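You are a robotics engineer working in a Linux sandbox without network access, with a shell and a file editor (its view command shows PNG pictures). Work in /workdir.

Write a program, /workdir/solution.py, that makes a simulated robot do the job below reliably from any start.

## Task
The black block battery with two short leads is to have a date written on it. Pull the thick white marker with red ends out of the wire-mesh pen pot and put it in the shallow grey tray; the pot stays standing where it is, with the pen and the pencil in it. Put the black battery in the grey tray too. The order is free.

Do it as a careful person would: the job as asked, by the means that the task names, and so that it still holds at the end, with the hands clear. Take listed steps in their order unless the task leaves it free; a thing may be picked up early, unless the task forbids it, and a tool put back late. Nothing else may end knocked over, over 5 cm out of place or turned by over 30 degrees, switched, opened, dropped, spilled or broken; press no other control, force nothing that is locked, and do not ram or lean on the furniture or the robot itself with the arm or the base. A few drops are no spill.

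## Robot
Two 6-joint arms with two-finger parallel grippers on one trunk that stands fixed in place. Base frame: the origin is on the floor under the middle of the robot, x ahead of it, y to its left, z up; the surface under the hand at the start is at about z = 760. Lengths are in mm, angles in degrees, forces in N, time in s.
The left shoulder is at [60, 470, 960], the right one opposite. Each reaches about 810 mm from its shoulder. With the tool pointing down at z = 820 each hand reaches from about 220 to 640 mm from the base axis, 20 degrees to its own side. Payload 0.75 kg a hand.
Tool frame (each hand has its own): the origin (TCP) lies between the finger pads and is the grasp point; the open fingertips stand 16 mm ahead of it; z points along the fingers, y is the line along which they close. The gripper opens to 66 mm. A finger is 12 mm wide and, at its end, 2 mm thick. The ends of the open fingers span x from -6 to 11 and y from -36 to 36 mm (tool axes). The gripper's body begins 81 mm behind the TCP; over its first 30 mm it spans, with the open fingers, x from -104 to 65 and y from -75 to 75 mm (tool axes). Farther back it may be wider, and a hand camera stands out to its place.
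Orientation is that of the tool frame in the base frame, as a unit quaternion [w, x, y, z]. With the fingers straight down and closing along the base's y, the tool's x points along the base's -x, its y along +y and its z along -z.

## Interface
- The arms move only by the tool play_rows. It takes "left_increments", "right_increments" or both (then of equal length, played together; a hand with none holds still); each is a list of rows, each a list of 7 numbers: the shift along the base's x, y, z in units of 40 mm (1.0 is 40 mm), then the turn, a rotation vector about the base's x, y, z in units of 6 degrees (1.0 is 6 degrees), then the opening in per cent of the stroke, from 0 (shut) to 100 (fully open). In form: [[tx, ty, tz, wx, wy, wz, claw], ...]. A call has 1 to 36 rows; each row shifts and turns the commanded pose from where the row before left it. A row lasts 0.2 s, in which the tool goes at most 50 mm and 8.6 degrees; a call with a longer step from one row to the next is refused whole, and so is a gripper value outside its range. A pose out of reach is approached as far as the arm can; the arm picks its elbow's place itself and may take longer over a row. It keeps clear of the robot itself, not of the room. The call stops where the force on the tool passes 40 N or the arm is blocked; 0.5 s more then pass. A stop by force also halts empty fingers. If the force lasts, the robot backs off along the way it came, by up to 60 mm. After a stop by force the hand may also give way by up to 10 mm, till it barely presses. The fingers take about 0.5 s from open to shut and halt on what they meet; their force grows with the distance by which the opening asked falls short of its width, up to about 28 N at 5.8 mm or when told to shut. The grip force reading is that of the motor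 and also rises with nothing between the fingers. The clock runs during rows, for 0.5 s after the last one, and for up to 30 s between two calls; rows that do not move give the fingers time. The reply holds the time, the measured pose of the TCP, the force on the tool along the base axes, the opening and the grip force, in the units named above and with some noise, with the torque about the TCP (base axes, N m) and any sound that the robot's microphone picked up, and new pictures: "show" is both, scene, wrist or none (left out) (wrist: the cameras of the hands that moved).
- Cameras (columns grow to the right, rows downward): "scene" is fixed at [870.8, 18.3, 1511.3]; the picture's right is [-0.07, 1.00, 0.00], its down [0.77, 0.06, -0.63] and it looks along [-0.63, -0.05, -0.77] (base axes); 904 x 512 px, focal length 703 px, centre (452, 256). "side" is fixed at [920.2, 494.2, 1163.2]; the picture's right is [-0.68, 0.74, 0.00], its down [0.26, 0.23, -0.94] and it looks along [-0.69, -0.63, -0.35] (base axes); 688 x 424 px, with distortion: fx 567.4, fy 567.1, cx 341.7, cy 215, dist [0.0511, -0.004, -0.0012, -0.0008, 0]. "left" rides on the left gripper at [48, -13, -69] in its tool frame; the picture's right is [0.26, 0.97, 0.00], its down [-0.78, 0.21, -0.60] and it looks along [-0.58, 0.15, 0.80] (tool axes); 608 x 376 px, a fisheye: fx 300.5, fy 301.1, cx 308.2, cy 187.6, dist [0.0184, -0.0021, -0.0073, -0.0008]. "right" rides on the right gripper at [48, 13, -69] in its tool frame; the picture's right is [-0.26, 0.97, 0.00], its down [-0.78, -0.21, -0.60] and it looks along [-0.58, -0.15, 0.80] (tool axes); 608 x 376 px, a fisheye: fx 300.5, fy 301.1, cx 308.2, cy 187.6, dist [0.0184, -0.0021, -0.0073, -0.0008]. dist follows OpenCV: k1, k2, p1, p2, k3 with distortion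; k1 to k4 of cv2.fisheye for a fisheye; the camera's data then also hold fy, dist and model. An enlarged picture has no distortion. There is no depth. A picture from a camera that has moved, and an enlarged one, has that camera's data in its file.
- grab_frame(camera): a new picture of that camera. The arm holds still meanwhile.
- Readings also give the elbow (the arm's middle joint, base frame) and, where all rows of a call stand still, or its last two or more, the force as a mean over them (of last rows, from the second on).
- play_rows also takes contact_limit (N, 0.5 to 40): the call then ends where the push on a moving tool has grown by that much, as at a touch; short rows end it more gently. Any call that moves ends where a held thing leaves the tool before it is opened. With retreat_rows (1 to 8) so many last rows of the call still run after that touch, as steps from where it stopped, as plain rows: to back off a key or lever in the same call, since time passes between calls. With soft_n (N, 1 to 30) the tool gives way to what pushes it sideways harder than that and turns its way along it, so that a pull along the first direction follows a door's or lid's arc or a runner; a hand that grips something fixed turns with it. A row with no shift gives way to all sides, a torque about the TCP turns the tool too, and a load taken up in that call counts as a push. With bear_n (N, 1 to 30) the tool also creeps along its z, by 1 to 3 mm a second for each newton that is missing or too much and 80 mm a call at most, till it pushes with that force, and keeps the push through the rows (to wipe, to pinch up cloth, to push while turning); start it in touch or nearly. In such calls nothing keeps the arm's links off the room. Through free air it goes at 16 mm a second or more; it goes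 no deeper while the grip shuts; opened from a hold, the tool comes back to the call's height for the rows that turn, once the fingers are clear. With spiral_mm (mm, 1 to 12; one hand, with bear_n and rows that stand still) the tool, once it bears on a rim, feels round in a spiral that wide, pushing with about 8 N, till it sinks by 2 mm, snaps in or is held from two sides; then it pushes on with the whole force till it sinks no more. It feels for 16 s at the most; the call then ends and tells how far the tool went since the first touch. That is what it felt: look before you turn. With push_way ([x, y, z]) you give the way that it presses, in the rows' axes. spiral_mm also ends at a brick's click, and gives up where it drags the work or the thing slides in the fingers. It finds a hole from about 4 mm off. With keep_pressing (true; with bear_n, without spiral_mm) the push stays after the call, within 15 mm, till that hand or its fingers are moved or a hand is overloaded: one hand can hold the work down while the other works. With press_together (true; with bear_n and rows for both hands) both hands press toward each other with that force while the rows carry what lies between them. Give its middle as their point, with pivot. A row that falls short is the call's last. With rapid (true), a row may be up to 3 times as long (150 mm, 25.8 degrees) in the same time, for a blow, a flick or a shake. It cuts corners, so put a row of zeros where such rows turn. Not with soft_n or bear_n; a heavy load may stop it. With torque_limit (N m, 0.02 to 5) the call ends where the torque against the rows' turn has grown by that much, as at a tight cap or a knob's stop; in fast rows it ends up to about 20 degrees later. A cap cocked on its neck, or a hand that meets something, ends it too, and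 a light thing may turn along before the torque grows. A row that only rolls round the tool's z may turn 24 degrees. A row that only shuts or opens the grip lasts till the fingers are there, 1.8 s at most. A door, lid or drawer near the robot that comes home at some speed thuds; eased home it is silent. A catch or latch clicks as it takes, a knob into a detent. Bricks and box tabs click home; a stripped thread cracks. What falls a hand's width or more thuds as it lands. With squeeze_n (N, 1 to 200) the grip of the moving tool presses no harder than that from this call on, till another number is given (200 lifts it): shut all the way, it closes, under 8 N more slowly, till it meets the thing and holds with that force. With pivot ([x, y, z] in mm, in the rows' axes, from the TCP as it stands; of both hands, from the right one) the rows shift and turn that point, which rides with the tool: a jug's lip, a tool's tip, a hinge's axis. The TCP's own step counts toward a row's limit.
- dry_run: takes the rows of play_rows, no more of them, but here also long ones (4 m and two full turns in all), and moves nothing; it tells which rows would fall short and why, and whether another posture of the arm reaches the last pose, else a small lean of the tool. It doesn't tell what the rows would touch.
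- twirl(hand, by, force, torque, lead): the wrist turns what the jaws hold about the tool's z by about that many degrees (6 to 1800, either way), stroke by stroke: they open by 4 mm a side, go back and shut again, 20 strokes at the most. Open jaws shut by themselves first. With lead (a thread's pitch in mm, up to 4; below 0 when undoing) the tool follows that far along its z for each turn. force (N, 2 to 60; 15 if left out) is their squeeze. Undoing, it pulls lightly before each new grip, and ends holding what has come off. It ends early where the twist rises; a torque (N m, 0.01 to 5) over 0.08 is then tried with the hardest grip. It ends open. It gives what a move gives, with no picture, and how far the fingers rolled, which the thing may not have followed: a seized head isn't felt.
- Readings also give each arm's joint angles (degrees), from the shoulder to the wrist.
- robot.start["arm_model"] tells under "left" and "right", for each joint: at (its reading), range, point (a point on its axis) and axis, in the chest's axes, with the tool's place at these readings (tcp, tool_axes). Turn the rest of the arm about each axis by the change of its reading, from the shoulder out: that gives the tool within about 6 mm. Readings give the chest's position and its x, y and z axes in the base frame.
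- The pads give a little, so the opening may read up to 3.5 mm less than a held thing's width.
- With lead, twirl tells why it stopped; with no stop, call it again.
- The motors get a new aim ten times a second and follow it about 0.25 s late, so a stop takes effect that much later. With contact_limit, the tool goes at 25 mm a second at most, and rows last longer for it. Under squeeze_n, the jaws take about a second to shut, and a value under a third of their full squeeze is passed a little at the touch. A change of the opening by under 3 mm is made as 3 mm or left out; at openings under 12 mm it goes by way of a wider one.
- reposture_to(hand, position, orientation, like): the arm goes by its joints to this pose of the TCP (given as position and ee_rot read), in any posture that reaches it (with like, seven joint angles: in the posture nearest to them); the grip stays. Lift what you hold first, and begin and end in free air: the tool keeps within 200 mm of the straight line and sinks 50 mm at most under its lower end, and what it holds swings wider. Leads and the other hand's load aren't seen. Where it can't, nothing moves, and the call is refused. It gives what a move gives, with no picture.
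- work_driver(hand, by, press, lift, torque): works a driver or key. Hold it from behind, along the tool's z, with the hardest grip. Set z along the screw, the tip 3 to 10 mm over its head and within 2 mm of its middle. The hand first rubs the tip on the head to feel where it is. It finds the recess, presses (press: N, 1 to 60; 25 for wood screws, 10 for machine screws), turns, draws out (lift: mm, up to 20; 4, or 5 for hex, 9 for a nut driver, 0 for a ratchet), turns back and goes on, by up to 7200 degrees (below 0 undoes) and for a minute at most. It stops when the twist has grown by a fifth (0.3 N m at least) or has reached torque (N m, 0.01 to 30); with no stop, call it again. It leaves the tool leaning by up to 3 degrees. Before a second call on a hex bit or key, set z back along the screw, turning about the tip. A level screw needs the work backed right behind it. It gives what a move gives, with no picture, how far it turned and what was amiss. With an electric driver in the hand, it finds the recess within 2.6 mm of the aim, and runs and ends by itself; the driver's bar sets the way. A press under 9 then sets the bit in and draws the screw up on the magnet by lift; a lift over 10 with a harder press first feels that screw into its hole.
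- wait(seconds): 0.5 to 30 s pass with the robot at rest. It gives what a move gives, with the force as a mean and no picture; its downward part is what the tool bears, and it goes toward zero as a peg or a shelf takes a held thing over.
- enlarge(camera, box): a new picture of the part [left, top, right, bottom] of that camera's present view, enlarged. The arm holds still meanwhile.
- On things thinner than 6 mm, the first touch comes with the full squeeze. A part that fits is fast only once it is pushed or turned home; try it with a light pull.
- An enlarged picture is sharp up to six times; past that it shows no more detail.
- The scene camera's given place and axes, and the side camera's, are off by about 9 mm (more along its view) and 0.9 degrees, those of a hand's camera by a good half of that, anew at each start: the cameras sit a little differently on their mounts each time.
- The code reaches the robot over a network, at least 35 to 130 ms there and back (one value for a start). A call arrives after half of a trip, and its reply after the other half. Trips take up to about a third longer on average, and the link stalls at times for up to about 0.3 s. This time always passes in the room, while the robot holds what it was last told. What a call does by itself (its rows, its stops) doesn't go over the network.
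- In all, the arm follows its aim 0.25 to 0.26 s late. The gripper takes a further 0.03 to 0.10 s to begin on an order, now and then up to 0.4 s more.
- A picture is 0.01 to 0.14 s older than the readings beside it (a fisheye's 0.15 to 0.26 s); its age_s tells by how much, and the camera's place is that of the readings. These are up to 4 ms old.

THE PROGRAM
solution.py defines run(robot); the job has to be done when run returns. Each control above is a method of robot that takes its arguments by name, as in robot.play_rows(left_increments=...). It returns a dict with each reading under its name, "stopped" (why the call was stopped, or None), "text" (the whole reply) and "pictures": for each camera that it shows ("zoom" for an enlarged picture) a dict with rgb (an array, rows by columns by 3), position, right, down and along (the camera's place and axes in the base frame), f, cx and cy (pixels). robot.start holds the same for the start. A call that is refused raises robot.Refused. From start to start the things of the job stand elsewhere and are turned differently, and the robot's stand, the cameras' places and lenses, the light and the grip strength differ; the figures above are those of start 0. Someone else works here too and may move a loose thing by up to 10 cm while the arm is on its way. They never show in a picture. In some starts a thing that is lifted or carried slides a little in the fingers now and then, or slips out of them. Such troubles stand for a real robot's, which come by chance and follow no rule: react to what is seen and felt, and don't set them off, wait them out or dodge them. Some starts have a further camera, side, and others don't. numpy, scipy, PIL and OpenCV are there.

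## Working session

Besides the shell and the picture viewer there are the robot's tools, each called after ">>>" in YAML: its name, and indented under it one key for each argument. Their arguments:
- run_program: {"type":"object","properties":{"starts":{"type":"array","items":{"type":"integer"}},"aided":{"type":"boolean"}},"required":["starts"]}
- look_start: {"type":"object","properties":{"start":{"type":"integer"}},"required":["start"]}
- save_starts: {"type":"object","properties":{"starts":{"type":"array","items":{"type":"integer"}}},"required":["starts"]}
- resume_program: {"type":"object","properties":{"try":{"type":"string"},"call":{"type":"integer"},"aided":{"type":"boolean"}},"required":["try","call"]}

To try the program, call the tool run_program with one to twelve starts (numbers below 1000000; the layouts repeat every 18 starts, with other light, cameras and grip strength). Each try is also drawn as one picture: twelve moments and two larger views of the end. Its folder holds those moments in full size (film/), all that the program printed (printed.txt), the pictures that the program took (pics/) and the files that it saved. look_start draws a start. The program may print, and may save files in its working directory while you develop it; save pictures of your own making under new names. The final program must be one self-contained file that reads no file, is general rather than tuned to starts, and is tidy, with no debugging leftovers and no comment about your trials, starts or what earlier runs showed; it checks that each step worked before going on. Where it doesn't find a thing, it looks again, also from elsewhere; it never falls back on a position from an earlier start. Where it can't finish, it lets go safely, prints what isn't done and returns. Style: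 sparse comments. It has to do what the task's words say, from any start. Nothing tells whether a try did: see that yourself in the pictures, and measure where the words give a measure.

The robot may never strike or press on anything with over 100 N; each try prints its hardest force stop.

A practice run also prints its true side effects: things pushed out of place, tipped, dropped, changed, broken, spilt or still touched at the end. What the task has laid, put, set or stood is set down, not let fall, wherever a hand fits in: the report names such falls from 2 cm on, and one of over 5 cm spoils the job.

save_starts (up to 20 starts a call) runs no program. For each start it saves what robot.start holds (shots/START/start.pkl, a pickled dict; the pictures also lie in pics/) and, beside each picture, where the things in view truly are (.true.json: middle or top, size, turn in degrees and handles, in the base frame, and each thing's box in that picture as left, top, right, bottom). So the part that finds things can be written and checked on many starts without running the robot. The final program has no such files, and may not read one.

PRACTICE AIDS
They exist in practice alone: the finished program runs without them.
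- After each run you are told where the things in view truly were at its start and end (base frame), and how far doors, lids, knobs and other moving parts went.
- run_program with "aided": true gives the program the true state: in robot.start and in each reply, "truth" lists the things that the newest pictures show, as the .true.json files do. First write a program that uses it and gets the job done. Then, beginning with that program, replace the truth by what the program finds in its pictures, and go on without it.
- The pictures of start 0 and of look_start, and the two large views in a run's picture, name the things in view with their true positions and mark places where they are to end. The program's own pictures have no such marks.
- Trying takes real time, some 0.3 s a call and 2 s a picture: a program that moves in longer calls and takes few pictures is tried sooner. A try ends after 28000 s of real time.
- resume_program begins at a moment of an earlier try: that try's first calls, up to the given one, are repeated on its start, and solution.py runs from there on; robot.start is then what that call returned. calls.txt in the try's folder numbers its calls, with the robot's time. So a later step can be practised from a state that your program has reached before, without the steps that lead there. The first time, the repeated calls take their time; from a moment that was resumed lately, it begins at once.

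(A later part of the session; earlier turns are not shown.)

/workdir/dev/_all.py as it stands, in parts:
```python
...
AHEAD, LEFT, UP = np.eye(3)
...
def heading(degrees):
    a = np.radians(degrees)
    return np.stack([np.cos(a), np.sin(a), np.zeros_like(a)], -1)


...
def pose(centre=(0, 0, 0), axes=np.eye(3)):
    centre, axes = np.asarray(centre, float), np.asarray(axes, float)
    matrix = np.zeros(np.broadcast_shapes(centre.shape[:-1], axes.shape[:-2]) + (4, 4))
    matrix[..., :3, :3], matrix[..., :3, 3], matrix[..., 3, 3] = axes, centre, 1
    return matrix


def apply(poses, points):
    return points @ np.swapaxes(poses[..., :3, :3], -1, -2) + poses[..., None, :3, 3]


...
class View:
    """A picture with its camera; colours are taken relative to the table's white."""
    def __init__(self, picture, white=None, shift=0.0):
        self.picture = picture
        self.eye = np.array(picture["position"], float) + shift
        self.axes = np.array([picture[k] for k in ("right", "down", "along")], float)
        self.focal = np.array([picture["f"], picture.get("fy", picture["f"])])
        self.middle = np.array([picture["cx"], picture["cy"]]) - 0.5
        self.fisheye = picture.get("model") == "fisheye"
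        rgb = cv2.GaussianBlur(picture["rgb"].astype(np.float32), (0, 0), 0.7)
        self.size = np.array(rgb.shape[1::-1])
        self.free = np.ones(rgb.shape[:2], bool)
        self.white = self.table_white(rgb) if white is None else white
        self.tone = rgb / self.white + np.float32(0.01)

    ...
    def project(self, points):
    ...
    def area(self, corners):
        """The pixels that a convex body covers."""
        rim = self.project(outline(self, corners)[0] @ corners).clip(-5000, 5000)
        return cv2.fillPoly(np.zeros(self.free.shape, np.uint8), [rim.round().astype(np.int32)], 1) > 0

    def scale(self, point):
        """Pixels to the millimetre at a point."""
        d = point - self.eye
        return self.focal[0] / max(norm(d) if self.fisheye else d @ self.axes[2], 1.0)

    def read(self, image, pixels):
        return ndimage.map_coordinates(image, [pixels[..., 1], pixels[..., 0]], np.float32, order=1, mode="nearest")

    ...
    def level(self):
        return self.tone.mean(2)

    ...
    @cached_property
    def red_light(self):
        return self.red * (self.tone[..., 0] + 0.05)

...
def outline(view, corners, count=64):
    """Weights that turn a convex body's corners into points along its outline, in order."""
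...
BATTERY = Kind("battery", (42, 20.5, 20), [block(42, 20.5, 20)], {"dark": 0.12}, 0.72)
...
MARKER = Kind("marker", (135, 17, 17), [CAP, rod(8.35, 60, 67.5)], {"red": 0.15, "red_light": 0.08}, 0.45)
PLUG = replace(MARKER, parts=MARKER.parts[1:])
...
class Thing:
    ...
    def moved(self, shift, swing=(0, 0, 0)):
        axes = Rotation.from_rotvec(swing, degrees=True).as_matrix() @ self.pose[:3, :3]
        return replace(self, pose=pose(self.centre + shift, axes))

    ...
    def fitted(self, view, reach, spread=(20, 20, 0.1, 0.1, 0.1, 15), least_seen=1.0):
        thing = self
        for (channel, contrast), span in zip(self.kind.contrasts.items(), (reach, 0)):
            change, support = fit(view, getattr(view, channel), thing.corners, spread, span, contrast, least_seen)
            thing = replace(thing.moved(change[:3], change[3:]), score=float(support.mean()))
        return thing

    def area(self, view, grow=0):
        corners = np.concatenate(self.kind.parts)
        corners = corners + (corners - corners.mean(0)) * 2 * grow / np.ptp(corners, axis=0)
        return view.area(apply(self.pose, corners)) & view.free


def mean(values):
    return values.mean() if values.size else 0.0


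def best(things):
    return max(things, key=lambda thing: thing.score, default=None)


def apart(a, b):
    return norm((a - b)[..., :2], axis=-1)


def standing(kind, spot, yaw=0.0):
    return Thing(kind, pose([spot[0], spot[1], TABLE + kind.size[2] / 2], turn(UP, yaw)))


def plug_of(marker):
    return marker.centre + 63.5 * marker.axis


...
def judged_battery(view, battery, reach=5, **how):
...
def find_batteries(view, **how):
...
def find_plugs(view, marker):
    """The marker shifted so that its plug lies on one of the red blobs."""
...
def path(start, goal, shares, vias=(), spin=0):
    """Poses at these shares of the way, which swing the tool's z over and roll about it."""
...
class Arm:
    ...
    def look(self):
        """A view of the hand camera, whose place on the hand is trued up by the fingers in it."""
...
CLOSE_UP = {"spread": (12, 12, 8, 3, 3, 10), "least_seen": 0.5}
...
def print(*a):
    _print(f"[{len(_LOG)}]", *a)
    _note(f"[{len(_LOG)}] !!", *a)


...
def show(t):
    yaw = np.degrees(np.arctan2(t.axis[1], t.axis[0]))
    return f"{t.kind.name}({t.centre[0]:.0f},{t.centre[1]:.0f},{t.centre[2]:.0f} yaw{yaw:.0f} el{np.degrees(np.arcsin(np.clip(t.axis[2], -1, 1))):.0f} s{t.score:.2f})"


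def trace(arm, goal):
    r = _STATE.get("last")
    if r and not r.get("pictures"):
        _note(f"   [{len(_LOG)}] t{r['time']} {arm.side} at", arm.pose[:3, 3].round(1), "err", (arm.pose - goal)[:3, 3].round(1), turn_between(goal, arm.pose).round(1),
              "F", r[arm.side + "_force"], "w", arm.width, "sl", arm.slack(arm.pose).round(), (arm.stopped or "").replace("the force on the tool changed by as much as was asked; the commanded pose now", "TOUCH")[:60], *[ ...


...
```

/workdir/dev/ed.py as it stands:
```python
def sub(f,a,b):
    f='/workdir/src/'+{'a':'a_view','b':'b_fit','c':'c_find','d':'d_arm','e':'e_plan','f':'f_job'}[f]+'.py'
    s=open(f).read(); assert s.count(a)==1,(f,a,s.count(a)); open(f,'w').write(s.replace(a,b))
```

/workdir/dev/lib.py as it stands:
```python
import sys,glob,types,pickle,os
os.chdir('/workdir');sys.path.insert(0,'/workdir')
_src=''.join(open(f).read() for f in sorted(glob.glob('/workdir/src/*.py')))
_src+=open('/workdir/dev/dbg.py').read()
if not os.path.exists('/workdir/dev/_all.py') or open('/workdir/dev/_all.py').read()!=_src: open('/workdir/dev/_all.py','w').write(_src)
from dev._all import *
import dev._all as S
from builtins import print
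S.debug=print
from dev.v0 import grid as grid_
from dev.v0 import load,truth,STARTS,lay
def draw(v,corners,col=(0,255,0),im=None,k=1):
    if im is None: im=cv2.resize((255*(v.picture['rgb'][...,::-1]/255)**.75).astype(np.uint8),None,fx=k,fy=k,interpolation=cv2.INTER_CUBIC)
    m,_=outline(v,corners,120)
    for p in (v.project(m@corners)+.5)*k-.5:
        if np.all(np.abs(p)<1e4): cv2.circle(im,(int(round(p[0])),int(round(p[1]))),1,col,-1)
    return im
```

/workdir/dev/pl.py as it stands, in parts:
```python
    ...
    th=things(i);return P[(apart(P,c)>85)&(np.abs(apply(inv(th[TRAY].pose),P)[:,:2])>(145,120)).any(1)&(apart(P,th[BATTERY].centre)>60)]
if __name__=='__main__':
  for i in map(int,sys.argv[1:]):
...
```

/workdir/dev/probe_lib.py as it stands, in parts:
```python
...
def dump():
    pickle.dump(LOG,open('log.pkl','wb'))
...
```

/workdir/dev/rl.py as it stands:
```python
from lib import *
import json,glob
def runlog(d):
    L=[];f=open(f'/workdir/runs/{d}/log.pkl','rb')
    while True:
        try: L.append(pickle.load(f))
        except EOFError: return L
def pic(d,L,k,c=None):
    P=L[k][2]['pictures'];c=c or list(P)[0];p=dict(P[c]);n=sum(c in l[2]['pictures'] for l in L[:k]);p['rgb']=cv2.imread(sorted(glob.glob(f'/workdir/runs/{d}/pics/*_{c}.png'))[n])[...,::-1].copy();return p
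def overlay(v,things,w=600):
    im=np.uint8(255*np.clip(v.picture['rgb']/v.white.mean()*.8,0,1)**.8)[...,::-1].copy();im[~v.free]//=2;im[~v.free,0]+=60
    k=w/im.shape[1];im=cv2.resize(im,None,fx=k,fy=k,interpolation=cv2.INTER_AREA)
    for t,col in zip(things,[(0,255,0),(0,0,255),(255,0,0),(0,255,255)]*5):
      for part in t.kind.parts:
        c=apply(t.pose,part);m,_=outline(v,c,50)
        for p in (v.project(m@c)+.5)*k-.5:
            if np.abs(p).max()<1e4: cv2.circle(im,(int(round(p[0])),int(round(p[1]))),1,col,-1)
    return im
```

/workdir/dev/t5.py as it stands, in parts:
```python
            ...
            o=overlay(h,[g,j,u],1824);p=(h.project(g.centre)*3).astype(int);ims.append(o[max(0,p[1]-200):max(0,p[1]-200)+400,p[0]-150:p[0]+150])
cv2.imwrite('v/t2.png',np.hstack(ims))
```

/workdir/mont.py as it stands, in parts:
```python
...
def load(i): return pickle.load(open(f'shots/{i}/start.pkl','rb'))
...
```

View /workdir/v/a.png

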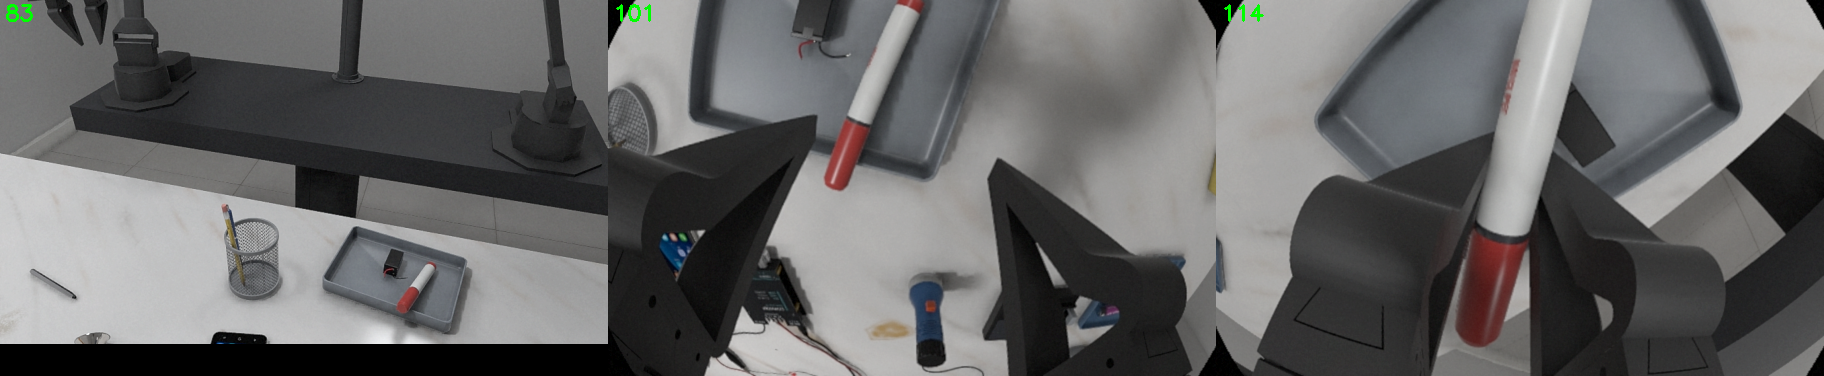

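View /workdir/v/sh.png

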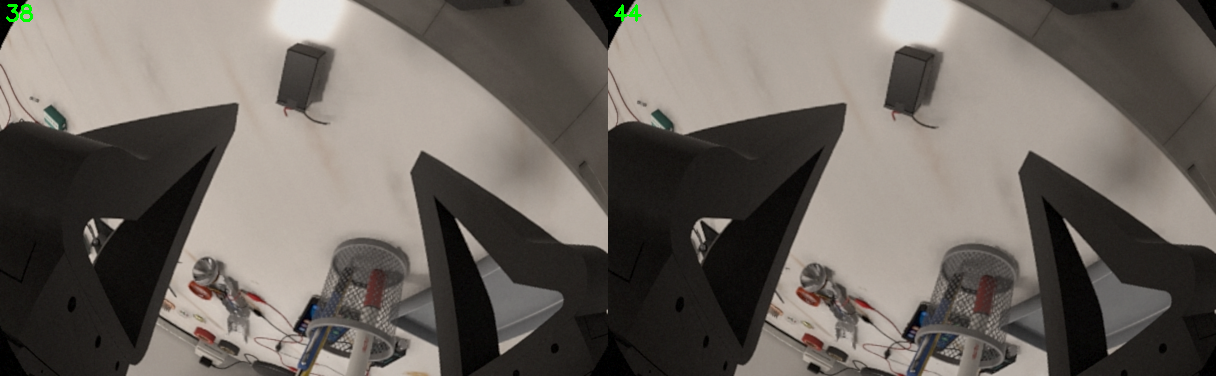

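```bash
cd /workdir/dev; cat >> rl.py <<'E'
import re
class FakeRobot:
    Refused=RuntimeError
    def __init__(s,d):
        s.d=d;s.L=runlog(d);s.start=s.reply(0)
    def reply(s,k):
        r=dict(s.L[k][2]);r['pictures']={c:pic(s.d,s.L,k,c) for c in r['pictures']};return r
    def play_rows(s,**a): return s.reply(s.k)
def looks(d,side=None):
    """replays the hand pictures of a run: yields call, arm, view"""
    R=FakeRobot(d);arms={s:Arm(R,s) for s in('left','right')};S.trace=lambda *a:0;dbg=S.debug
    for k,l in enumerate(R.L):
        if l[0]=='play_rows' and l[2]['pictures']:
            c=list(l[2]['pictures'])[0]
            if side and c!=side: continue
            R.k=k;S.debug=lambda *a:0;v=arms[c].look();S.debug=dbg;yield k,arms[c],v
def true_at(L,k,name):
    out=None
    for l in L[:k+1]:
        t=l[2].get('truth') or []
        for x in (t.get('things',[]) if isinstance(t,dict) else t):
            if x['name']==name and 'centre' in x: out=x
    return out
E
cat > t3.py <<'E'
from rl import *
d='016_start203';ims=[]
for k,arm,v in looks(d,'left'):
    if k in (41,43,46,48,58,63):
        m=Thing(MARKER,pose([429,-82,831],np.array([[0,0,1],[0,1,0],[-1,0,0.]]).T))
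        g=best(find_plugs(v,m));print(k,show(g),v.white,(g.centre-v.eye).round(),v.eye.round())
        c=v.project(plug_of(g));r=int(16*v.scale(plug_of(g)));x,y=c.astype(int)
        row=[]
        for ch in (None,'red','red_light'):
            im=v.picture['rgb'][...,::-1] if ch is None else np.repeat(np.uint8(np.clip(getattr(v,ch)*(300 if ch=='red' else 800)+30,0,255))[...,None],3,2)
            K=200/(2*r);im=cv2.resize(im[y-r:y+r,x-r:x+r],(200,200),interpolation=cv2.INTER_CUBIC)
            cs=apply(g.pose,PLUG.parts[0]);mm,_=outline(v,cs,40)
            for p in (v.project(mm@cs)-(x-r,y-r)+.5)*K-.5: cv2.circle(im,(int(p[0]),int(p[1])),1,(0,255,0),-1)
            row.append(im)
        ims.append(np.vstack(row))
cv2.imwrite('v/t.png',np.hstack(ims))
d='016_start205'
for k,arm,v in looks(d,'left'):
    if k==38:
        for g in find_batteries(v,**CLOSE_UP):
            if apart(g.centre,np.array([325,-88,0]))<40:
                print(show(g),show(g.fitted(v,5,**CLOSE_UP)),np.percentile(v.level[g.area(v,-2)],[10,50,90]),np.percentile(v.level[g.area(v,12)&~g.area(v,3)],[10,25,50,90]),v.white,np.median(np.ptp(v.tone,axis=2)[g.area(v,-2)]))
                cv2.imwrite('v/t2.png',overlay(v,[g],1216)[:400,400:900])
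        break
E
OMP_NUM_THREADS=1 python t3.py
```

```text
41 marker(429,-97,840 yaw81 el90 s0.78) [193.58868 187.2076  189.38562] [ -18. -210.  -32.] [447. 113. 872.]
43 marker(430,-91,839 yaw65 el90 s0.72) [193.58868 187.2076  189.38562] [ -22. -186.  -28.] [452.  95. 867.]
46 marker(429,-82,836 yaw2 el90 s0.64) [195.25983 189.36252 191.30956] [  -7. -103.  -32.] [435.  21. 868.]
48 marker(428,-81,835 yaw-54 el90 s0.59) [195.25983 189.36252 191.30956] [  1. -48. -33.] [426. -33. 868.]
58 marker(430,-89,838 yaw69 el90 s1.00) [195.25983 189.36252 191.30956] [ -16. -201.  -51.] [445. 112. 889.]
63 marker(429,-82,836 yaw0 el90 s0.64) [205.04086 198.82762 200.97943] [  -8. -107.  -31.] [437.  25. 867.]
battery(321,-88,778 yaw3 el0 s0.39) battery(320,-89,780 yaw7 el-0 s0.49) [0.22999977 0.27740672 0.32885182] [0.86524664 0.94546795 0.9970758  1.37347677] [173.95029 161.81796 150.60901] 0.005806774
```

View /workdir/v/t.png

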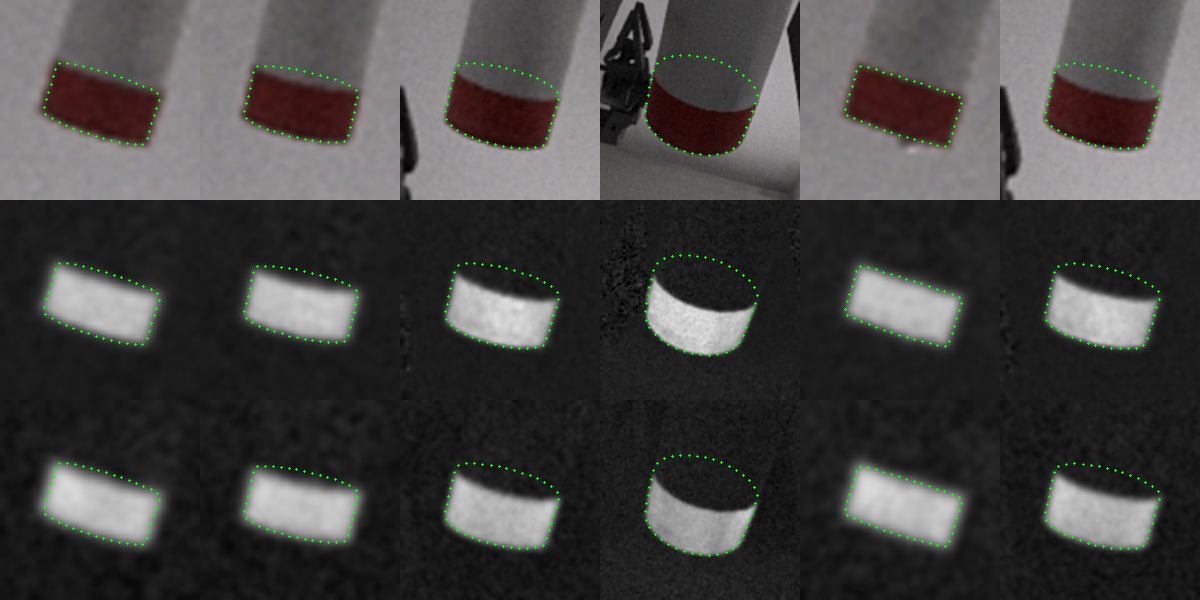

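View /workdir/v/t2.png

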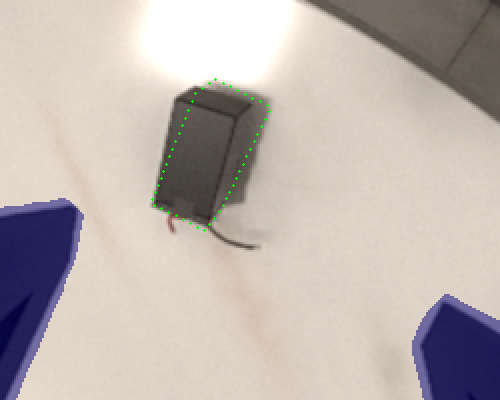

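```bash
cd /workdir; cat > dev/tr.py <<'E'
import sys,re
d=sys.argv[1];a,b=map(int,sys.argv[2:4]);full='f' in sys.argv[4:];k=0;last=None
for l in open(f'/workdir/runs/{d}/trace.txt'):
    m=re.match(r'\s*\[(\d+)\]',l)
    if m:k=int(m[1])
    if not a<=k<=b: continue
    l=l.rstrip()
    if not full and (l.startswith('   [') or ' travel ' in l): continue
    if 'TRUE' in l and not full:
        if last and last.split()[1]==l.split()[1]: last=l;continue
        if last: print(last)
        last=l;continue
    if last: print(last);last=None
    if ' seek ' in l:
        c=sorted(re.findall(r'\w+\([^)]*\)',l),key=lambda s:-float(s.split(' s')[1][:-1]));l=f'[{k}] seek '+' '.join(c[:3])
    print(l[:200])
E
python dev/tr.py 016_start206 0 194 | grep -v "miss\|mount"; echo; python dev/tr.py 016_start207 0 45; echo; python dev/tr.py 016_start208 0 30
```

```text
      TRUE marker pen [472. -83. 831.] yaw 17.0 tilt 90
      TRUE torch battery [ 383. -153.  770.] yaw -136.0 tilt 0
      TRUE pen pot [ 470. -100.  809.] yaw -90.0 tilt 0
      TRUE parts tray [393. 167. 772.] yaw 136.0 tilt 0
[6] seen scene tray(392,169,772 yaw136 el-0 s0.66) pot(474,-104,809 yaw-4 el-0 s0.72) marker(476,-89,831 yaw101 el90 s0.73) battery(381,-141,770 yaw44 el-0 s0.38)
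[9] seen side tray(398,171,772 yaw136 el-0 s0.64) pot(472,-99,809 yaw-3 el0 s0.73) battery(386,-140,770 yaw44 el0 s0.83)
[9] plan right cost 45 73 tray [ 376. -143.  782.] z [ 0.6   0.22 -0.77] y [-0.34  0.94  0.  ]
[11] seek battery(372,-116,771 yaw51 el-0 s0.81) battery(342,103,774 yaw156 el0 s0.21) battery(612,-568,775 yaw103 el0 s0.14)
[11] plan right cost 30 79 relay [ 367. -119.  787.] z [ 0.45  0.16 -0.88] y [ 0.75 -0.6   0.28]
[14] seek battery(287,149,773 yaw177 el-0 s0.48) battery(287,150,773 yaw5 el-0 s0.47) battery(792,-347,771 yaw103 el0 s0.45)
[14] !! Trying again: the battery is not where it was seen
[20] seen scene tray(396,166,772 yaw136 el-0 s0.71) pot(474,-104,809 yaw-4 el-0 s0.70) marker(476,-89,831 yaw98 el90 s0.74) battery(381,-141,770 yaw44 el-0 s0.43)
[22] seen side tray(397,172,772 yaw135 el-0 s0.64) pot(472,-99,809 yaw-2 el0 s0.71) battery(386,-140,770 yaw44 el0 s0.86)
[22] plan right cost 46 73 tray [ 381. -147.  782.] z [ 0.6   0.22 -0.77] y [-0.34  0.94  0.  ]
[24] seek battery(372,-116,770 yaw51 el-0 s0.81) battery(351,96,773 yaw141 el-0 s0.18) battery(608,-565,776 yaw105 el0 s0.15)
[24] plan right cost 30 79 relay [ 366. -120.  787.] z [ 0.45  0.16 -0.88] y [ 0.75 -0.6   0.28]
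[27] seek battery(287,148,773 yaw177 el-0 s0.48) battery(287,148,773 yaw5 el-0 s0.47) battery(794,-352,772 yaw102 el0 s0.45)
[27] !! Trying again: the battery is not where it was seen
[32] seen scene tray(396,166,772 yaw136 el-0 s0.69) pot(474,-104,809 yaw-2 el-0 s0.69) marker(476,-89,831 yaw105 el90 s0.73) battery(664,-253,770 yaw178 el-0 s0.22)
[34] seen side tray(402,136,772 yaw-134 el-0 s0.65) pot(472,-99,809 yaw-2 el0 s0.71) battery(551,322,770 yaw110 el0 s0.48)
[37] seen scene tray(392,169,772 yaw136 el-0 s0.66) pot(474,-104,809 yaw-2 el-0 s0.67) battery(664,-253,770 yaw178 el-0 s0.22)
[39] seen side tray(398,171,772 yaw136 el-0 s0.64) pot(472,-99,809 yaw-4 el0 s0.72) battery(551,321,770 yaw110 el0 s0.48)
[41] seen None tray(420,127,772 yaw138 el0 s0.13) pot(783,-304,809 yaw-0 el0 s0.13) battery(661,240,769 yaw-5 el0 s0.39)
[43] seen None pot(581,481,809 yaw3 el0 s0.29) battery(737,546,769 yaw14 el0 s0.40)
[45] seen None tray(413,155,772 yaw138 el0 s0.11) pot(786,-701,809 yaw-0 el0 s0.27) battery(440,255,772 yaw9 el-0 s0.37)
[47] seen None tray(370,183,772 yaw140 el0 s0.61) pot(463,-70,809 yaw-4 el-0 s0.29) battery(398,551,772 yaw37 el-0 s0.37)
[50] seen None tray(395,148,772 yaw141 el-0 s0.41) pot(488,-105,809 yaw0 el0 s0.50) battery(403,-153,767 yaw45 el-0 s0.70)
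[52] seen None tray(423,191,772 yaw143 el-0 s0.41) pot(348,428,809 yaw-0 el-0 s0.22) battery(404,-182,771 yaw5 el0 s0.60)
[54] seen None tray(413,100,772 yaw-134 el0 s0.16) pot(463,-136,809 yaw-4 el-0 s0.31) battery(478,-619,771 yaw125 el-0 s0.54)
[56] seen None tray(431,143,772 yaw55 el-0 s0.26) pot(489,-107,809 yaw3 el0 s0.48) battery(407,-151,764 yaw45 el-1 s1.00)
[56] plan right cost 52 73 tray [ 387. -149.  779.] z [ 0.6   0.26 -0.76] y [-0.54  0.83 -0.14]
[58] seek battery(370,-117,766 yaw51 el-0 s0.77) battery(874,-445,771 yaw20 el-0 s0.58) battery(873,-445,771 yaw20 el-0 s0.52)
[58] plan right cost 20 66 relay [ 369. -117.  785.] z [ 0.28  0.13 -0.95] y [-0.77  0.63 -0.14]
[60] seek battery(391,-135,773 yaw48 el0 s0.74) battery(436,-374,774 yaw148 el0 s0.45) battery(436,-374,774 yaw148 el0 s0.42)
[60] plan right cost 21 67 relay [ 391. -133.  783.] z [ 0.1  -0.09 -0.99] y [-0.74  0.66 -0.14]
[63] track battery(394,-141,763 yaw47 el-0 s0.91) [ 3.3 -5.5 -7. ] [-1.3 -1.2 -1.2]
      TRUE marker pen [475. -83. 832.] yaw 176.0 tilt 88
[65] track battery(388,-138,773 yaw48 el1 s0.84) [-5.9  2.8  3. ] [2.4 1.4 1.2]
[65] !! Trying again: the fingers did not get round the battery
      TRUE marker pen [472. -84. 831.] yaw 17.0 tilt 90
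[72] seen scene tray(395,167,772 yaw136 el0 s0.56) pot(474,-104,809 yaw-3 el-0 s0.75) marker(476,-90,831 yaw100 el90 s0.76) battery(664,-253,770 yaw178 el-0 s0.19)
[74] seen side tray(397,172,772 yaw136 el-0 s0.64) pot(472,-100,809 yaw4 el-0 s0.69) battery(551,322,770 yaw110 el0 s0.49)
[76] seen None pot(780,-303,809 yaw0 el0 s0.21) battery(489,465,772 yaw37 el-0 s0.37)
[78] seen None pot(590,454,809 yaw-2 el0 s0.18) battery(492,115,768 yaw56 el1 s0.70)
[80] seen None tray(406,135,772 yaw133 el-0 s0.12) pot(441,-54,809 yaw6 el0 s0.26) battery(433,253,772 yaw8 el-0 s0.37)
[82] seen None tray(370,185,772 yaw140 el0 s0.50) pot(463,-69,809 yaw-2 el-0 s0.33) battery(796,438,769 yaw26 el-0 s0.42)
[85] seen None tray(397,148,772 yaw142 el-0 s0.45) pot(490,-104,809 yaw1 el-0 s0.47) battery(408,-151,763 yaw45 el-0 s0.90)
[85] plan left cost 43 48 tray [476. -84. 887.] z [ 0.   -0.98 -0.17] y [1. 0. 0.]
[88] seek marker(498,-85,852 yaw98 el90 s0.60) marker(490,-73,760 yaw100 el90 s0.43) marker(559,-18,772 yaw99 el90 s0.24)
[88] plan left cost 40 45 tray [497. -80. 884.] z [ 0.17 -0.95 -0.28] y [ 0.98  0.17 -0.  ]
[93] track marker(490,-83,823 yaw96 el90 s0.73) [-7.3  2.  -8.3] [-0.  0. -0.]
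[95] track marker(491,-81,829 yaw95 el90 s0.61) [ 0.8  2.2 -2.5] [-0.  0.  0.]
      TRUE marker pen [474. -84. 832.] yaw 12.0 tilt 91
[96] width 15.2
      TRUE marker pen [400. 160. 830.] yaw 134.0 tilt 104
[105] tray tray(403,168,775 yaw139 el1 s0.36) [-7.3 -8.3  2.1] [0.5 0.8 3. ]
[106] tray scene tray(401,160,772 yaw136 el-0 s0.66)
[106] goal [440. 129. 782.] [402. 167. 775.] z [-0.15  0.15 -0.98] 33.0
      TRUE marker pen [401. 161. 778.] yaw 133.0 tilt 104
[110] above -9.2
      TRUE marker pen [397. 162. 774.] yaw 133.0 tilt 108
[118] seen scene tray(400,162,772 yaw136 el-0 s0.69) pot(474,-103,809 yaw-6 el-0 s0.67) marker(398,156,771 yaw-46 el1 s0.99) battery(664,-252,770 yaw179 el0 s0.23)
[120] seen side tray(396,173,772 yaw135 el-0 s0.64) pot(473,-100,809 yaw-6 el0 s0.78) battery(551,322,770 yaw110 el0 s0.47)
[123] seen scene tray(396,166,772 yaw136 el-0 s0.66) pot(474,-104,809 yaw2 el-0 s0.67) battery(664,-253,770 yaw178 el-0 s0.22)
[125] seen side tray(396,173,772 yaw135 el-0 s0.64) pot(473,-100,809 yaw-5 el0 s0.78) battery(551,321,770 yaw110 el0 s0.49)
[127] seen None pot(536,407,809 yaw2 el-0 s0.15) battery(174,-194,771 yaw89 el-0 s0.48)
[129] seen None pot(520,480,809 yaw0 el-0 s0.19) battery(431,702,772 yaw68 el-0 s0.37)
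[131] seen None pot(777,-688,809 yaw-0 el-0 s0.25) battery(701,-335,769 yaw148 el0 s0.41)
[133] seen None tray(364,187,772 yaw142 el-0 s0.38) pot(792,-76,809 yaw-1 el-0 s0.22) battery(772,-64,769 yaw19 el-0 s0.53)
[136] seen None tray(426,131,772 yaw143 el-0 s0.47) pot(496,-102,809 yaw1 el0 s0.44) battery(406,-150,773 yaw46 el-0 s0.74)
[136] plan right cost 28 74 relay [ 377. -118.  792.] z [ 0.46  0.11 -0.88] y [-0.69  0.67 -0.28]
[138] seek battery(388,-127,777 yaw49 el0 s0.75) battery(779,-251,765 yaw158 el-0 s0.49) battery(466,-397,772 yaw144 el-0 s0.46)
[138] plan right cost 29 75 relay [ 387. -126.  785.] z [ 0.28  0.12 -0.95] y [-0.75  0.65 -0.14]
[141] track battery(386,-136,765 yaw48 el1 s0.89) [-2.5 -9.  -4.8] [-2.7 -3.9 -1. ]
[143] track battery(380,-133,771 yaw49 el-0 s0.88) [-5.3  3.   1.1] [-0.3 -0.2  1. ]
[145] track battery(381,-133,770 yaw49 el0 s0.91) [ 0.8 -0.  -0.4] [-1.6 -2.1 -0.2]
[147] touch -1.8 rise 1.1
[148] width 21.4
      TRUE torch battery [335.  32. 831.] yaw -43.0 tilt 8
[152] goal [316.  31. 782.] [318.  32. 770.] z [-0.12  0.28 -0.95] 59.0
      TRUE torch battery [333.  34. 773.] yaw -44.0 tilt 8
[156] above -7.5
      TRUE torch battery [332.  30. 770.] yaw -42.0 tilt 0
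[164] seen scene tray(400,162,772 yaw136 el-0 s0.69) pot(473,-103,809 yaw0 el-0 s0.77) marker(398,156,771 yaw-46 el2 s0.99) battery(323,21,770 yaw138 el-0 s1.23)
[164] plan left cost 0 30 tray [325.  19. 779.] z [ 0.  0. -1.] y [0.67 0.74 0.  ]
[166] seek battery(311,42,769 yaw141 el0 s0.69) battery(586,313,773 yaw-3 el0 s0.59) battery(584,315,772 yaw-3 el0 s0.55)
[166] plan left cost 0 28 tray [313.  41. 779.] z [ 0.  0. -1.] y [0.63 0.77 0.  ]
[169] track battery(320,40,762 yaw141 el0 s0.81) [ 9.4 -2.2 -8.2] [-0.8  1.   0.5]
[172] track battery(323,39,773 yaw142 el2 s0.74) [ 3.2 -1.1  2.9] [0.8 1.4 0.7]
[174] touch -2.8 rise -2.6
      TRUE torch battery [330.  27. 770.] yaw -43.0 tilt 0
[175] width 20.9
      TRUE torch battery [454. 177. 833.] yaw 39.0 tilt 3
[179] tray tray(388,171,773 yaw139 el2 s1.00) [-12.6  -9.1   0.7] [0.2 2.7 3. ]
[179] goal [443. 171. 781.] [443. 171. 774.] z [ 0.  0. -1.] 87.0
      TRUE torch battery [442. 173. 774.] yaw 42.0 tilt 5
[184] above 0.5
      TRUE torch battery [440. 175. 774.] yaw 42.0 tilt 3
[192] seen scene tray(400,162,772 yaw136 el-0 s0.72) pot(473,-103,809 yaw-2 el-0 s0.80) marker(398,155,771 yaw-46 el1 s0.95) battery(664,-253,770 yaw178 el-0 s0.22)
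[194] seen side tray(396,172,772 yaw135 el-0 s0.64) pot(473,-99,809 yaw-5 el0 s0.83) battery(439,164,770 yaw42 el0 s1.05)
[194] !! Both lie in the tray.

      TRUE marker pen [499. 664. 831.] yaw 62.0 tilt 90
      TRUE torch battery [661. 472. 770.] yaw 98.0 tilt 0
      TRUE pen pot [509. 651. 809.] yaw -45.0 tilt 0
      TRUE parts tray [271. 757. 772.] yaw 97.0 tilt 0
[5] seen scene tray(276,747,772 yaw98 el-0 s0.92) pot(512,645,809 yaw2 el-0 s0.95) marker(502,658,831 yaw79 el90 s0.71) battery(671,462,770 yaw98 el-0 s0.85)
[5] plan left cost 19 25 tray [669. 464. 787.] z [ 0.27  0.04 -0.96] y [-0.95 -0.14 -0.28]
[7] mount left [1.9 1.7 1.2] 0.66
[7] seek battery(672,473,752 yaw100 el0 s0.72) battery(512,327,770 yaw136 el-0 s0.50) battery(738,671,765 yaw71 el-0 s0.38)
[7] plan left cost 19 23 tray [669. 475. 787.] z [ 0.27  0.05 -0.96] y [-0.95 -0.17 -0.28]
[11] track battery(673,473,777 yaw101 el-0 s0.82) [1.3 0.6 6.7] [-0.9  3.8  0.4]
[11] miss [ 0.6 -4.  30.5]
[13] track battery(672,468,780 yaw101 el-1 s0.86) [-1.1 -5.4  9.8] [-1.1  2.3  0. ]
[13] miss [ 5.  -2.1 -7.3]
[14] touch -0.2 rise 1.6
      TRUE torch battery [666. 473. 770.] yaw 98.0 tilt 3
[15] width 23.8
[15] !! Trying again: the fingers did not close on the battery
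[23] seen scene tray(276,747,772 yaw97 el-0 s0.92) pot(512,645,809 yaw-3 el-0 s0.95) marker(503,658,831 yaw79 el90 s0.67) battery(674,462,770 yaw95 el-0 s0.87)
[23] plan left cost 20 26 tray [672. 460. 787.] z [ 0.27  0.02 -0.96] y [0.96 0.08 0.28]
[25] seek battery(673,464,770 yaw97 el-0 s0.82)
[25] plan left cost 20 24 tray [671. 462. 787.] z [ 0.27  0.03 -0.96] y [0.95 0.12 0.28]
      TRUE torch battery [633. 558. 770.] yaw 95.0 tilt 0
[28] track battery(673,463,770 yaw97 el-0 s0.00) [-0.  -1.   0.1] [-0.   0.   0.1]
[28] !! Trying again: the battery is not before the fingers
[36] seen scene tray(276,747,772 yaw98 el-0 s0.92) pot(512,645,809 yaw-4 el-0 s0.95) marker(503,658,831 yaw80 el90 s0.72) battery(644,547,770 yaw95 el-0 s0.89)
[36] plan left cost 13 18 tray [643. 544. 783.] z [ 0.14  0.01 -0.99] y [0.99 0.08 0.14]
[38] seek battery(646,546,767 yaw98 el0 s0.78) battery(398,561,774 yaw50 el0 s0.45) battery(400,564,773 yaw48 el0 s0.42)
[38] plan left cost 15 19 tray [645. 543. 783.] z [ 0.14  0.02 -0.99] y [0.98 0.13 0.14]
[42] track battery(646,549,770 yaw98 el0 s0.75) [-0.5  3.1  0.4] [ 0.8 -3.4  0.1]
[42] miss [ 2.8 -0.  35.7]

      TRUE marker pen [522.  17. 831.] yaw 17.0 tilt 90
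      TRUE torch battery [ 445. -150.  770.] yaw -88.0 tilt 0
      TRUE pen pot [520.   0. 809.] yaw -90.0 tilt 0
      TRUE parts tray [449. 204. 772.] yaw -122.0 tilt 0
[6] seen scene tray(448,218,772 yaw57 el-0 s0.91) pot(517,9,809 yaw0 el-0 s0.89) marker(521,24,833 yaw-174 el90 s0.59) battery(430,-132,770 yaw91 el0 s0.70)
[8] seen side tray(447,213,772 yaw59 el0 s0.92) pot(521,9,809 yaw1 el0 s0.57) battery(438,-132,770 yaw93 el0 s0.88)
[8] plan right cost 2 49 relay [ 439. -131.  780.] z [-0.01  0.14 -0.99] y [1.   0.05 0.  ]
[10] mount right [11.6  3.1 -8.3] 0.68
[10] seek battery(432,-156,768 yaw93 el-0 s0.79) battery(705,-81,772 yaw117 el0 s0.11)
[10] plan right cost 2 47 relay [ 432. -160.  780.] z [-0.01  0.14 -0.99] y [1.   0.06 0.  ]
      TRUE torch battery [ 508. -142.  770.] yaw -77.0 tilt 0
[16] track battery(438,-155,770 yaw94 el0 s0.00) [ 5.3  0.6 -0. ] [-0.   0.1  1. ]
[16] !! Trying again: the battery is not before the fingers
[24] seen scene tray(448,218,772 yaw58 el-0 s0.90) pot(517,9,809 yaw-1 el-0 s0.86) marker(521,24,833 yaw-176 el90 s0.60) battery(493,-127,770 yaw104 el0 s0.83)
[24] plan right cost 2 48 relay [ 494. -131.  780.] z [-0.03  0.13 -0.99] y [0.97 0.25 0.  ]
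[26] seek battery(496,-151,768 yaw105 el-0 s0.78) battery(616,-496,775 yaw76 el0 s0.37) battery(726,-100,770 yaw16 el-0 s0.01)
[26] plan right cost 2 47 relay [ 497. -155.  780.] z [-0.04  0.13 -0.99] y [0.97 0.25 0.  ]
```

```bash
cd /workdir/dev; cat > mk.py <<'E'
from rl import *
os.makedirs('dev/hc',exist_ok=True)
for d in sorted(os.listdir('runs')):
    if d<'010' or d[:3]=='012' or os.path.exists(f'dev/hc/{d}.pkl') or not os.path.exists(f'runs/{d}/log.pkl'): continue
    L=runlog(d);out=[]
    tr=open(f'runs/{d}/trace.txt').read() if os.path.exists(f'runs/{d}/trace.txt') else open(f'runs/{d}/printed.txt').read()
    try:
      for k,arm,v in looks(d):
        m=re.search(rf'\[{k}\] (seek|track|tray|seen)( \w+)?',tr)
        T={n:true_at(L,k,n) for n in ('torch battery','marker pen','pen pot','parts tray')}
        out.append(dict(d=d,k=k,what=m and m[0].split(' ',1)[1],picture=v.picture,white=v.white,shift=v.eye-v.picture['position'],free=np.packbits(v.free),T=T,width=arm.width,pose=arm.pose))
    except Exception as e: print(d,repr(e))
    pickle.dump(out,open(f'dev/hc/{d}.pkl','wb'));print(d,len(out),flush=True)
E
cat >> rl.py <<'E'
def cache(pat='*'):
    for f in sorted(glob.glob(f'/workdir/dev/hc/{pat}.pkl')):
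        for e in pickle.load(open(f,'rb')):
            v=View(e['picture'],e['white'],e['shift']);v.free=np.unpackbits(e['free'])[:v.free.size].reshape(v.free.shape)>0
            yield e,v
E
time OMP_NUM_THREADS=1 python mk.py | tr '\n' ';'; cd ..; python - <<'E'
import glob,re,numpy as np
for f in sorted(glob.glob('runs/01[3-6]*/trace.txt')):
    last={};held=False;k=0
    for l in open(f):
        m=re.match(r'\s*\[(\d+)\]',l)
        if m:k=int(m[1])
        if ' at [' in l: w=float(re.search(r' w ([\d.]+)',l)[1])
        m=re.search(r'TRUE (.*?) \[(.*?)\]',l)
        if m:
            c=np.array(m[2].split(),float)
            if m[1] in last and np.linalg.norm(c-last[m[1]])>20 and abs(c[2]-last[m[1]][2])<2 and (c[2]<772.5 or m[1]=='pen pot'): print(f[5:-10],k,m[1],np.linalg.norm(c-last[m[1]]).round(),end='; ')
            last[m[1]]=c
E
```

```text
010_start0 19;011_start1 43;011_start2 18;011_start3 21;011_start4 11;011_start5 10;011_start6 14;013_start1 24;013_start3 13;013_start7 12;013_start8 14;013_start9 9;014_start10 16;014_start11 8;014_start12 12;014_start13 10;014_start14 12;014_start15 8;014_start16 5;014_start17 11;015_start12 11;015_start14 9;015_start16 4;015_start36 12;015_start69 8;015_start76 11;015_start87 11;015_start95 8;016_start16 14;016_start200 8;016_start201 13;016_start202 8;016_start203 13;016_start204 14;016_start205 70;016_start206 38;016_start207 15;016_start208 13;013_start3 25 torch battery 87.0; 014_start10 10 torch battery 31.0; 014_start10 11 torch battery 58.0; 014_start13 11 torch battery 54.0; 014_start16 8 torch battery 71.0; 016_start16 35 torch battery 73.0; 016_start201 37 torch battery 66.0; 016_start204 9 torch battery 56.0; 016_start207 26 torch battery 58.0; 016_start207 27 torch battery 33.0; 016_start208 10 torch battery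 64.0; 
real	0m30.217s
user	0m29.160s
sys	0m0.844s
```

```bash
cd /workdir/dev; cat > e5.py <<'E'
from rl import *
import time
R=[];t0=time.time();tiles=[];junk=[]
def tile(v,g,txt):
    c=v.project(g.centre);r=max(12,int(42*v.scale(g.centre)));x,y=c.astype(int)
    im=np.uint8(255*np.clip(v.picture['rgb']/v.white.mean()*.8,0,1)**.7)[...,::-1]
    K=150/(2*r);M=np.float32([[K,0,-(x-r)*K+K/2-.5],[0,K,-(y-r)*K+K/2-.5]]);im=cv2.warpAffine(im,M,(150,150),flags=cv2.INTER_CUBIC)
    for part in g.kind.parts:
      cs=apply(g.pose,part);mm,_=outline(v,cs,40)
      for p in (v.project(mm@cs)-(x-r,y-r)+.5)*K-.5: cv2.circle(im,(int(np.clip(p[0],-9,999)),int(np.clip(p[1],-9,999))),1,(0,255,0),-1)
    cv2.putText(im,txt,(1,11),0,.38,(0,0,255),1);return im
def sheet(ts,name,n=10):
    ts=list(ts)
    while len(ts)%n: ts.append(ts[0]*0)
    cv2.imwrite(name,np.vstack([np.hstack(ts[i:i+n]) for i in range(0,len(ts),n)]))
if __name__=='__main__':
  for e,v in cache():
    if e['width']<30 or (e['what'] or '').startswith('track'): continue
    c=np.array(e['T']['torch battery']['centre'],float)
    G=find_batteries(v,**CLOSE_UP)
    t=best([g for g in G if apart(g.centre,c)<55]);j=best([g for g in G if apart(g.centre,c)>=55])
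    tag=e['d'][1:3]+'_'+e['d'].split('start')[1]+':'+str(e['k'])
    if e['what']=='seek battery' or (t and t.score>.3):
        R.append(t.score if t else 0)
        if t: tiles.append((t.score,tile(v,t,f'{tag} {t.score:.2f}')))
        else: print('none',tag,end='; ')
    if j: junk.append((j.score,tile(v,j,f'{tag} {j.score:.2f}')))
  print(len(R),np.percentile(R,[5,10,25,50,75]).round(2),np.sort([j[0] for j in junk])[::-1][:20].round(2),time.time()-t0)
  sheet([t[1] for t in sorted(tiles,key=lambda t:t[0])[:30]]+[t[1] for t in sorted(junk,key=lambda t:-t[0])[:30]],'v/t.png')
E
OMP_NUM_THREADS=1 python e5.py
```

```text
none 16_205:71; none 16_205:129; none 16_205:196; none 16_205:249; 162 [0.38 0.6  0.76 0.86 0.9 ] [0.9  0.89 0.8  0.8  0.79 0.78 0.76 0.76 0.76 0.75 0.74 0.73 0.72 0.72 0.7  0.7  0.7  0.68 0.68 0.67] 67.22142934799194
```

View /workdir/v/t.png

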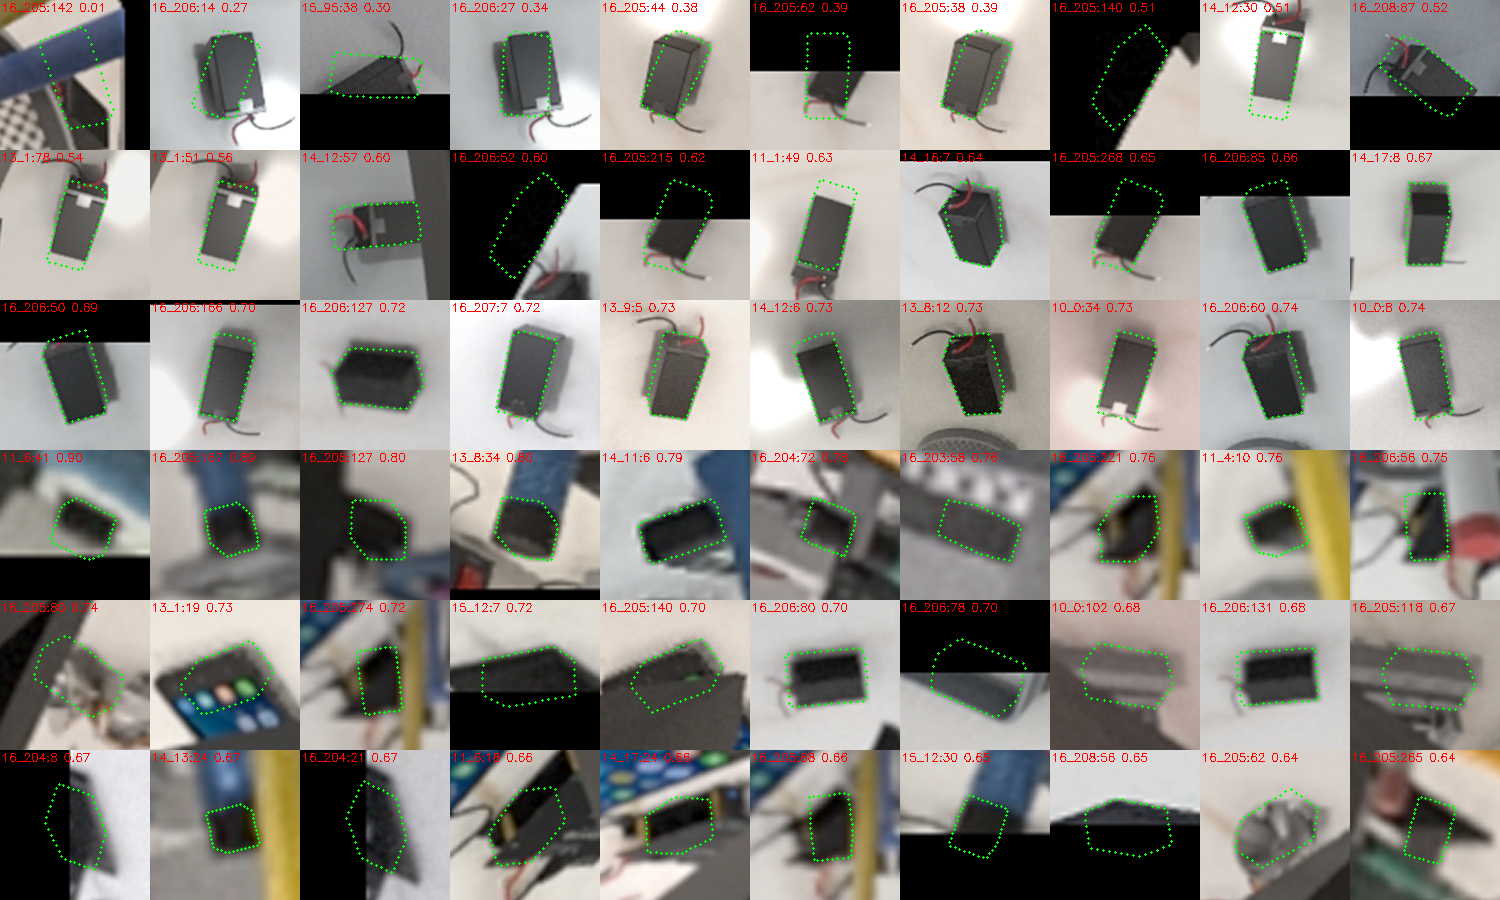

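```bash
cd /workdir/dev; python - <<'E'
from ed import sub
sub('c','''def battery_at(view, spot, **how):
    guesses = [standing(BATTERY, spot, yaw) for yaw in np.arange(0.0, 180, 15)]
    return judged_battery(view, min(guesses, key=lambda guess: mean(view.level[guess.area(view)])), **how)
''','''def battery_about(view, guess, reach=5, **how):
    """A shadow or a gleam can draw the outline aside, so a middling fit is tried from all sides."""
    battery = judged_battery(view, guess, reach, **how)
    if not 0.15 < battery.score < 0.85:
        return battery
    starts = [guess.moved(6 * heading(way), yaw * UP) for way in range(0, 360, 60) for yaw in (-10, 10)]
    return best([battery, *(judged_battery(view, start, 4, **how) for start in starts)])


def battery_at(view, spot, **how):
    guesses = [standing(BATTERY, spot, yaw) for yaw in np.arange(0.0, 180, 15)]
    return battery_about(view, min(guesses, key=lambda guess: mean(view.level[guess.area(view)])), **how)
''')
sub('f','seen = judged_battery(view, thing, 12, **CLOSE_UP)','seen = battery_about(view, thing, 12, **CLOSE_UP)')
E
OMP_NUM_THREADS=1 python e5.py
```

```text
none 16_205:71; none 16_205:129; none 16_205:196; none 16_205:249; 165 [0.57 0.73 0.82 0.87 0.9 ] [0.9  0.89 0.82 0.81 0.81 0.8  0.8  0.78 0.78 0.78 0.78 0.77 0.77 0.77 0.77 0.77 0.76 0.76 0.75 0.75] 286.4813153743744
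```

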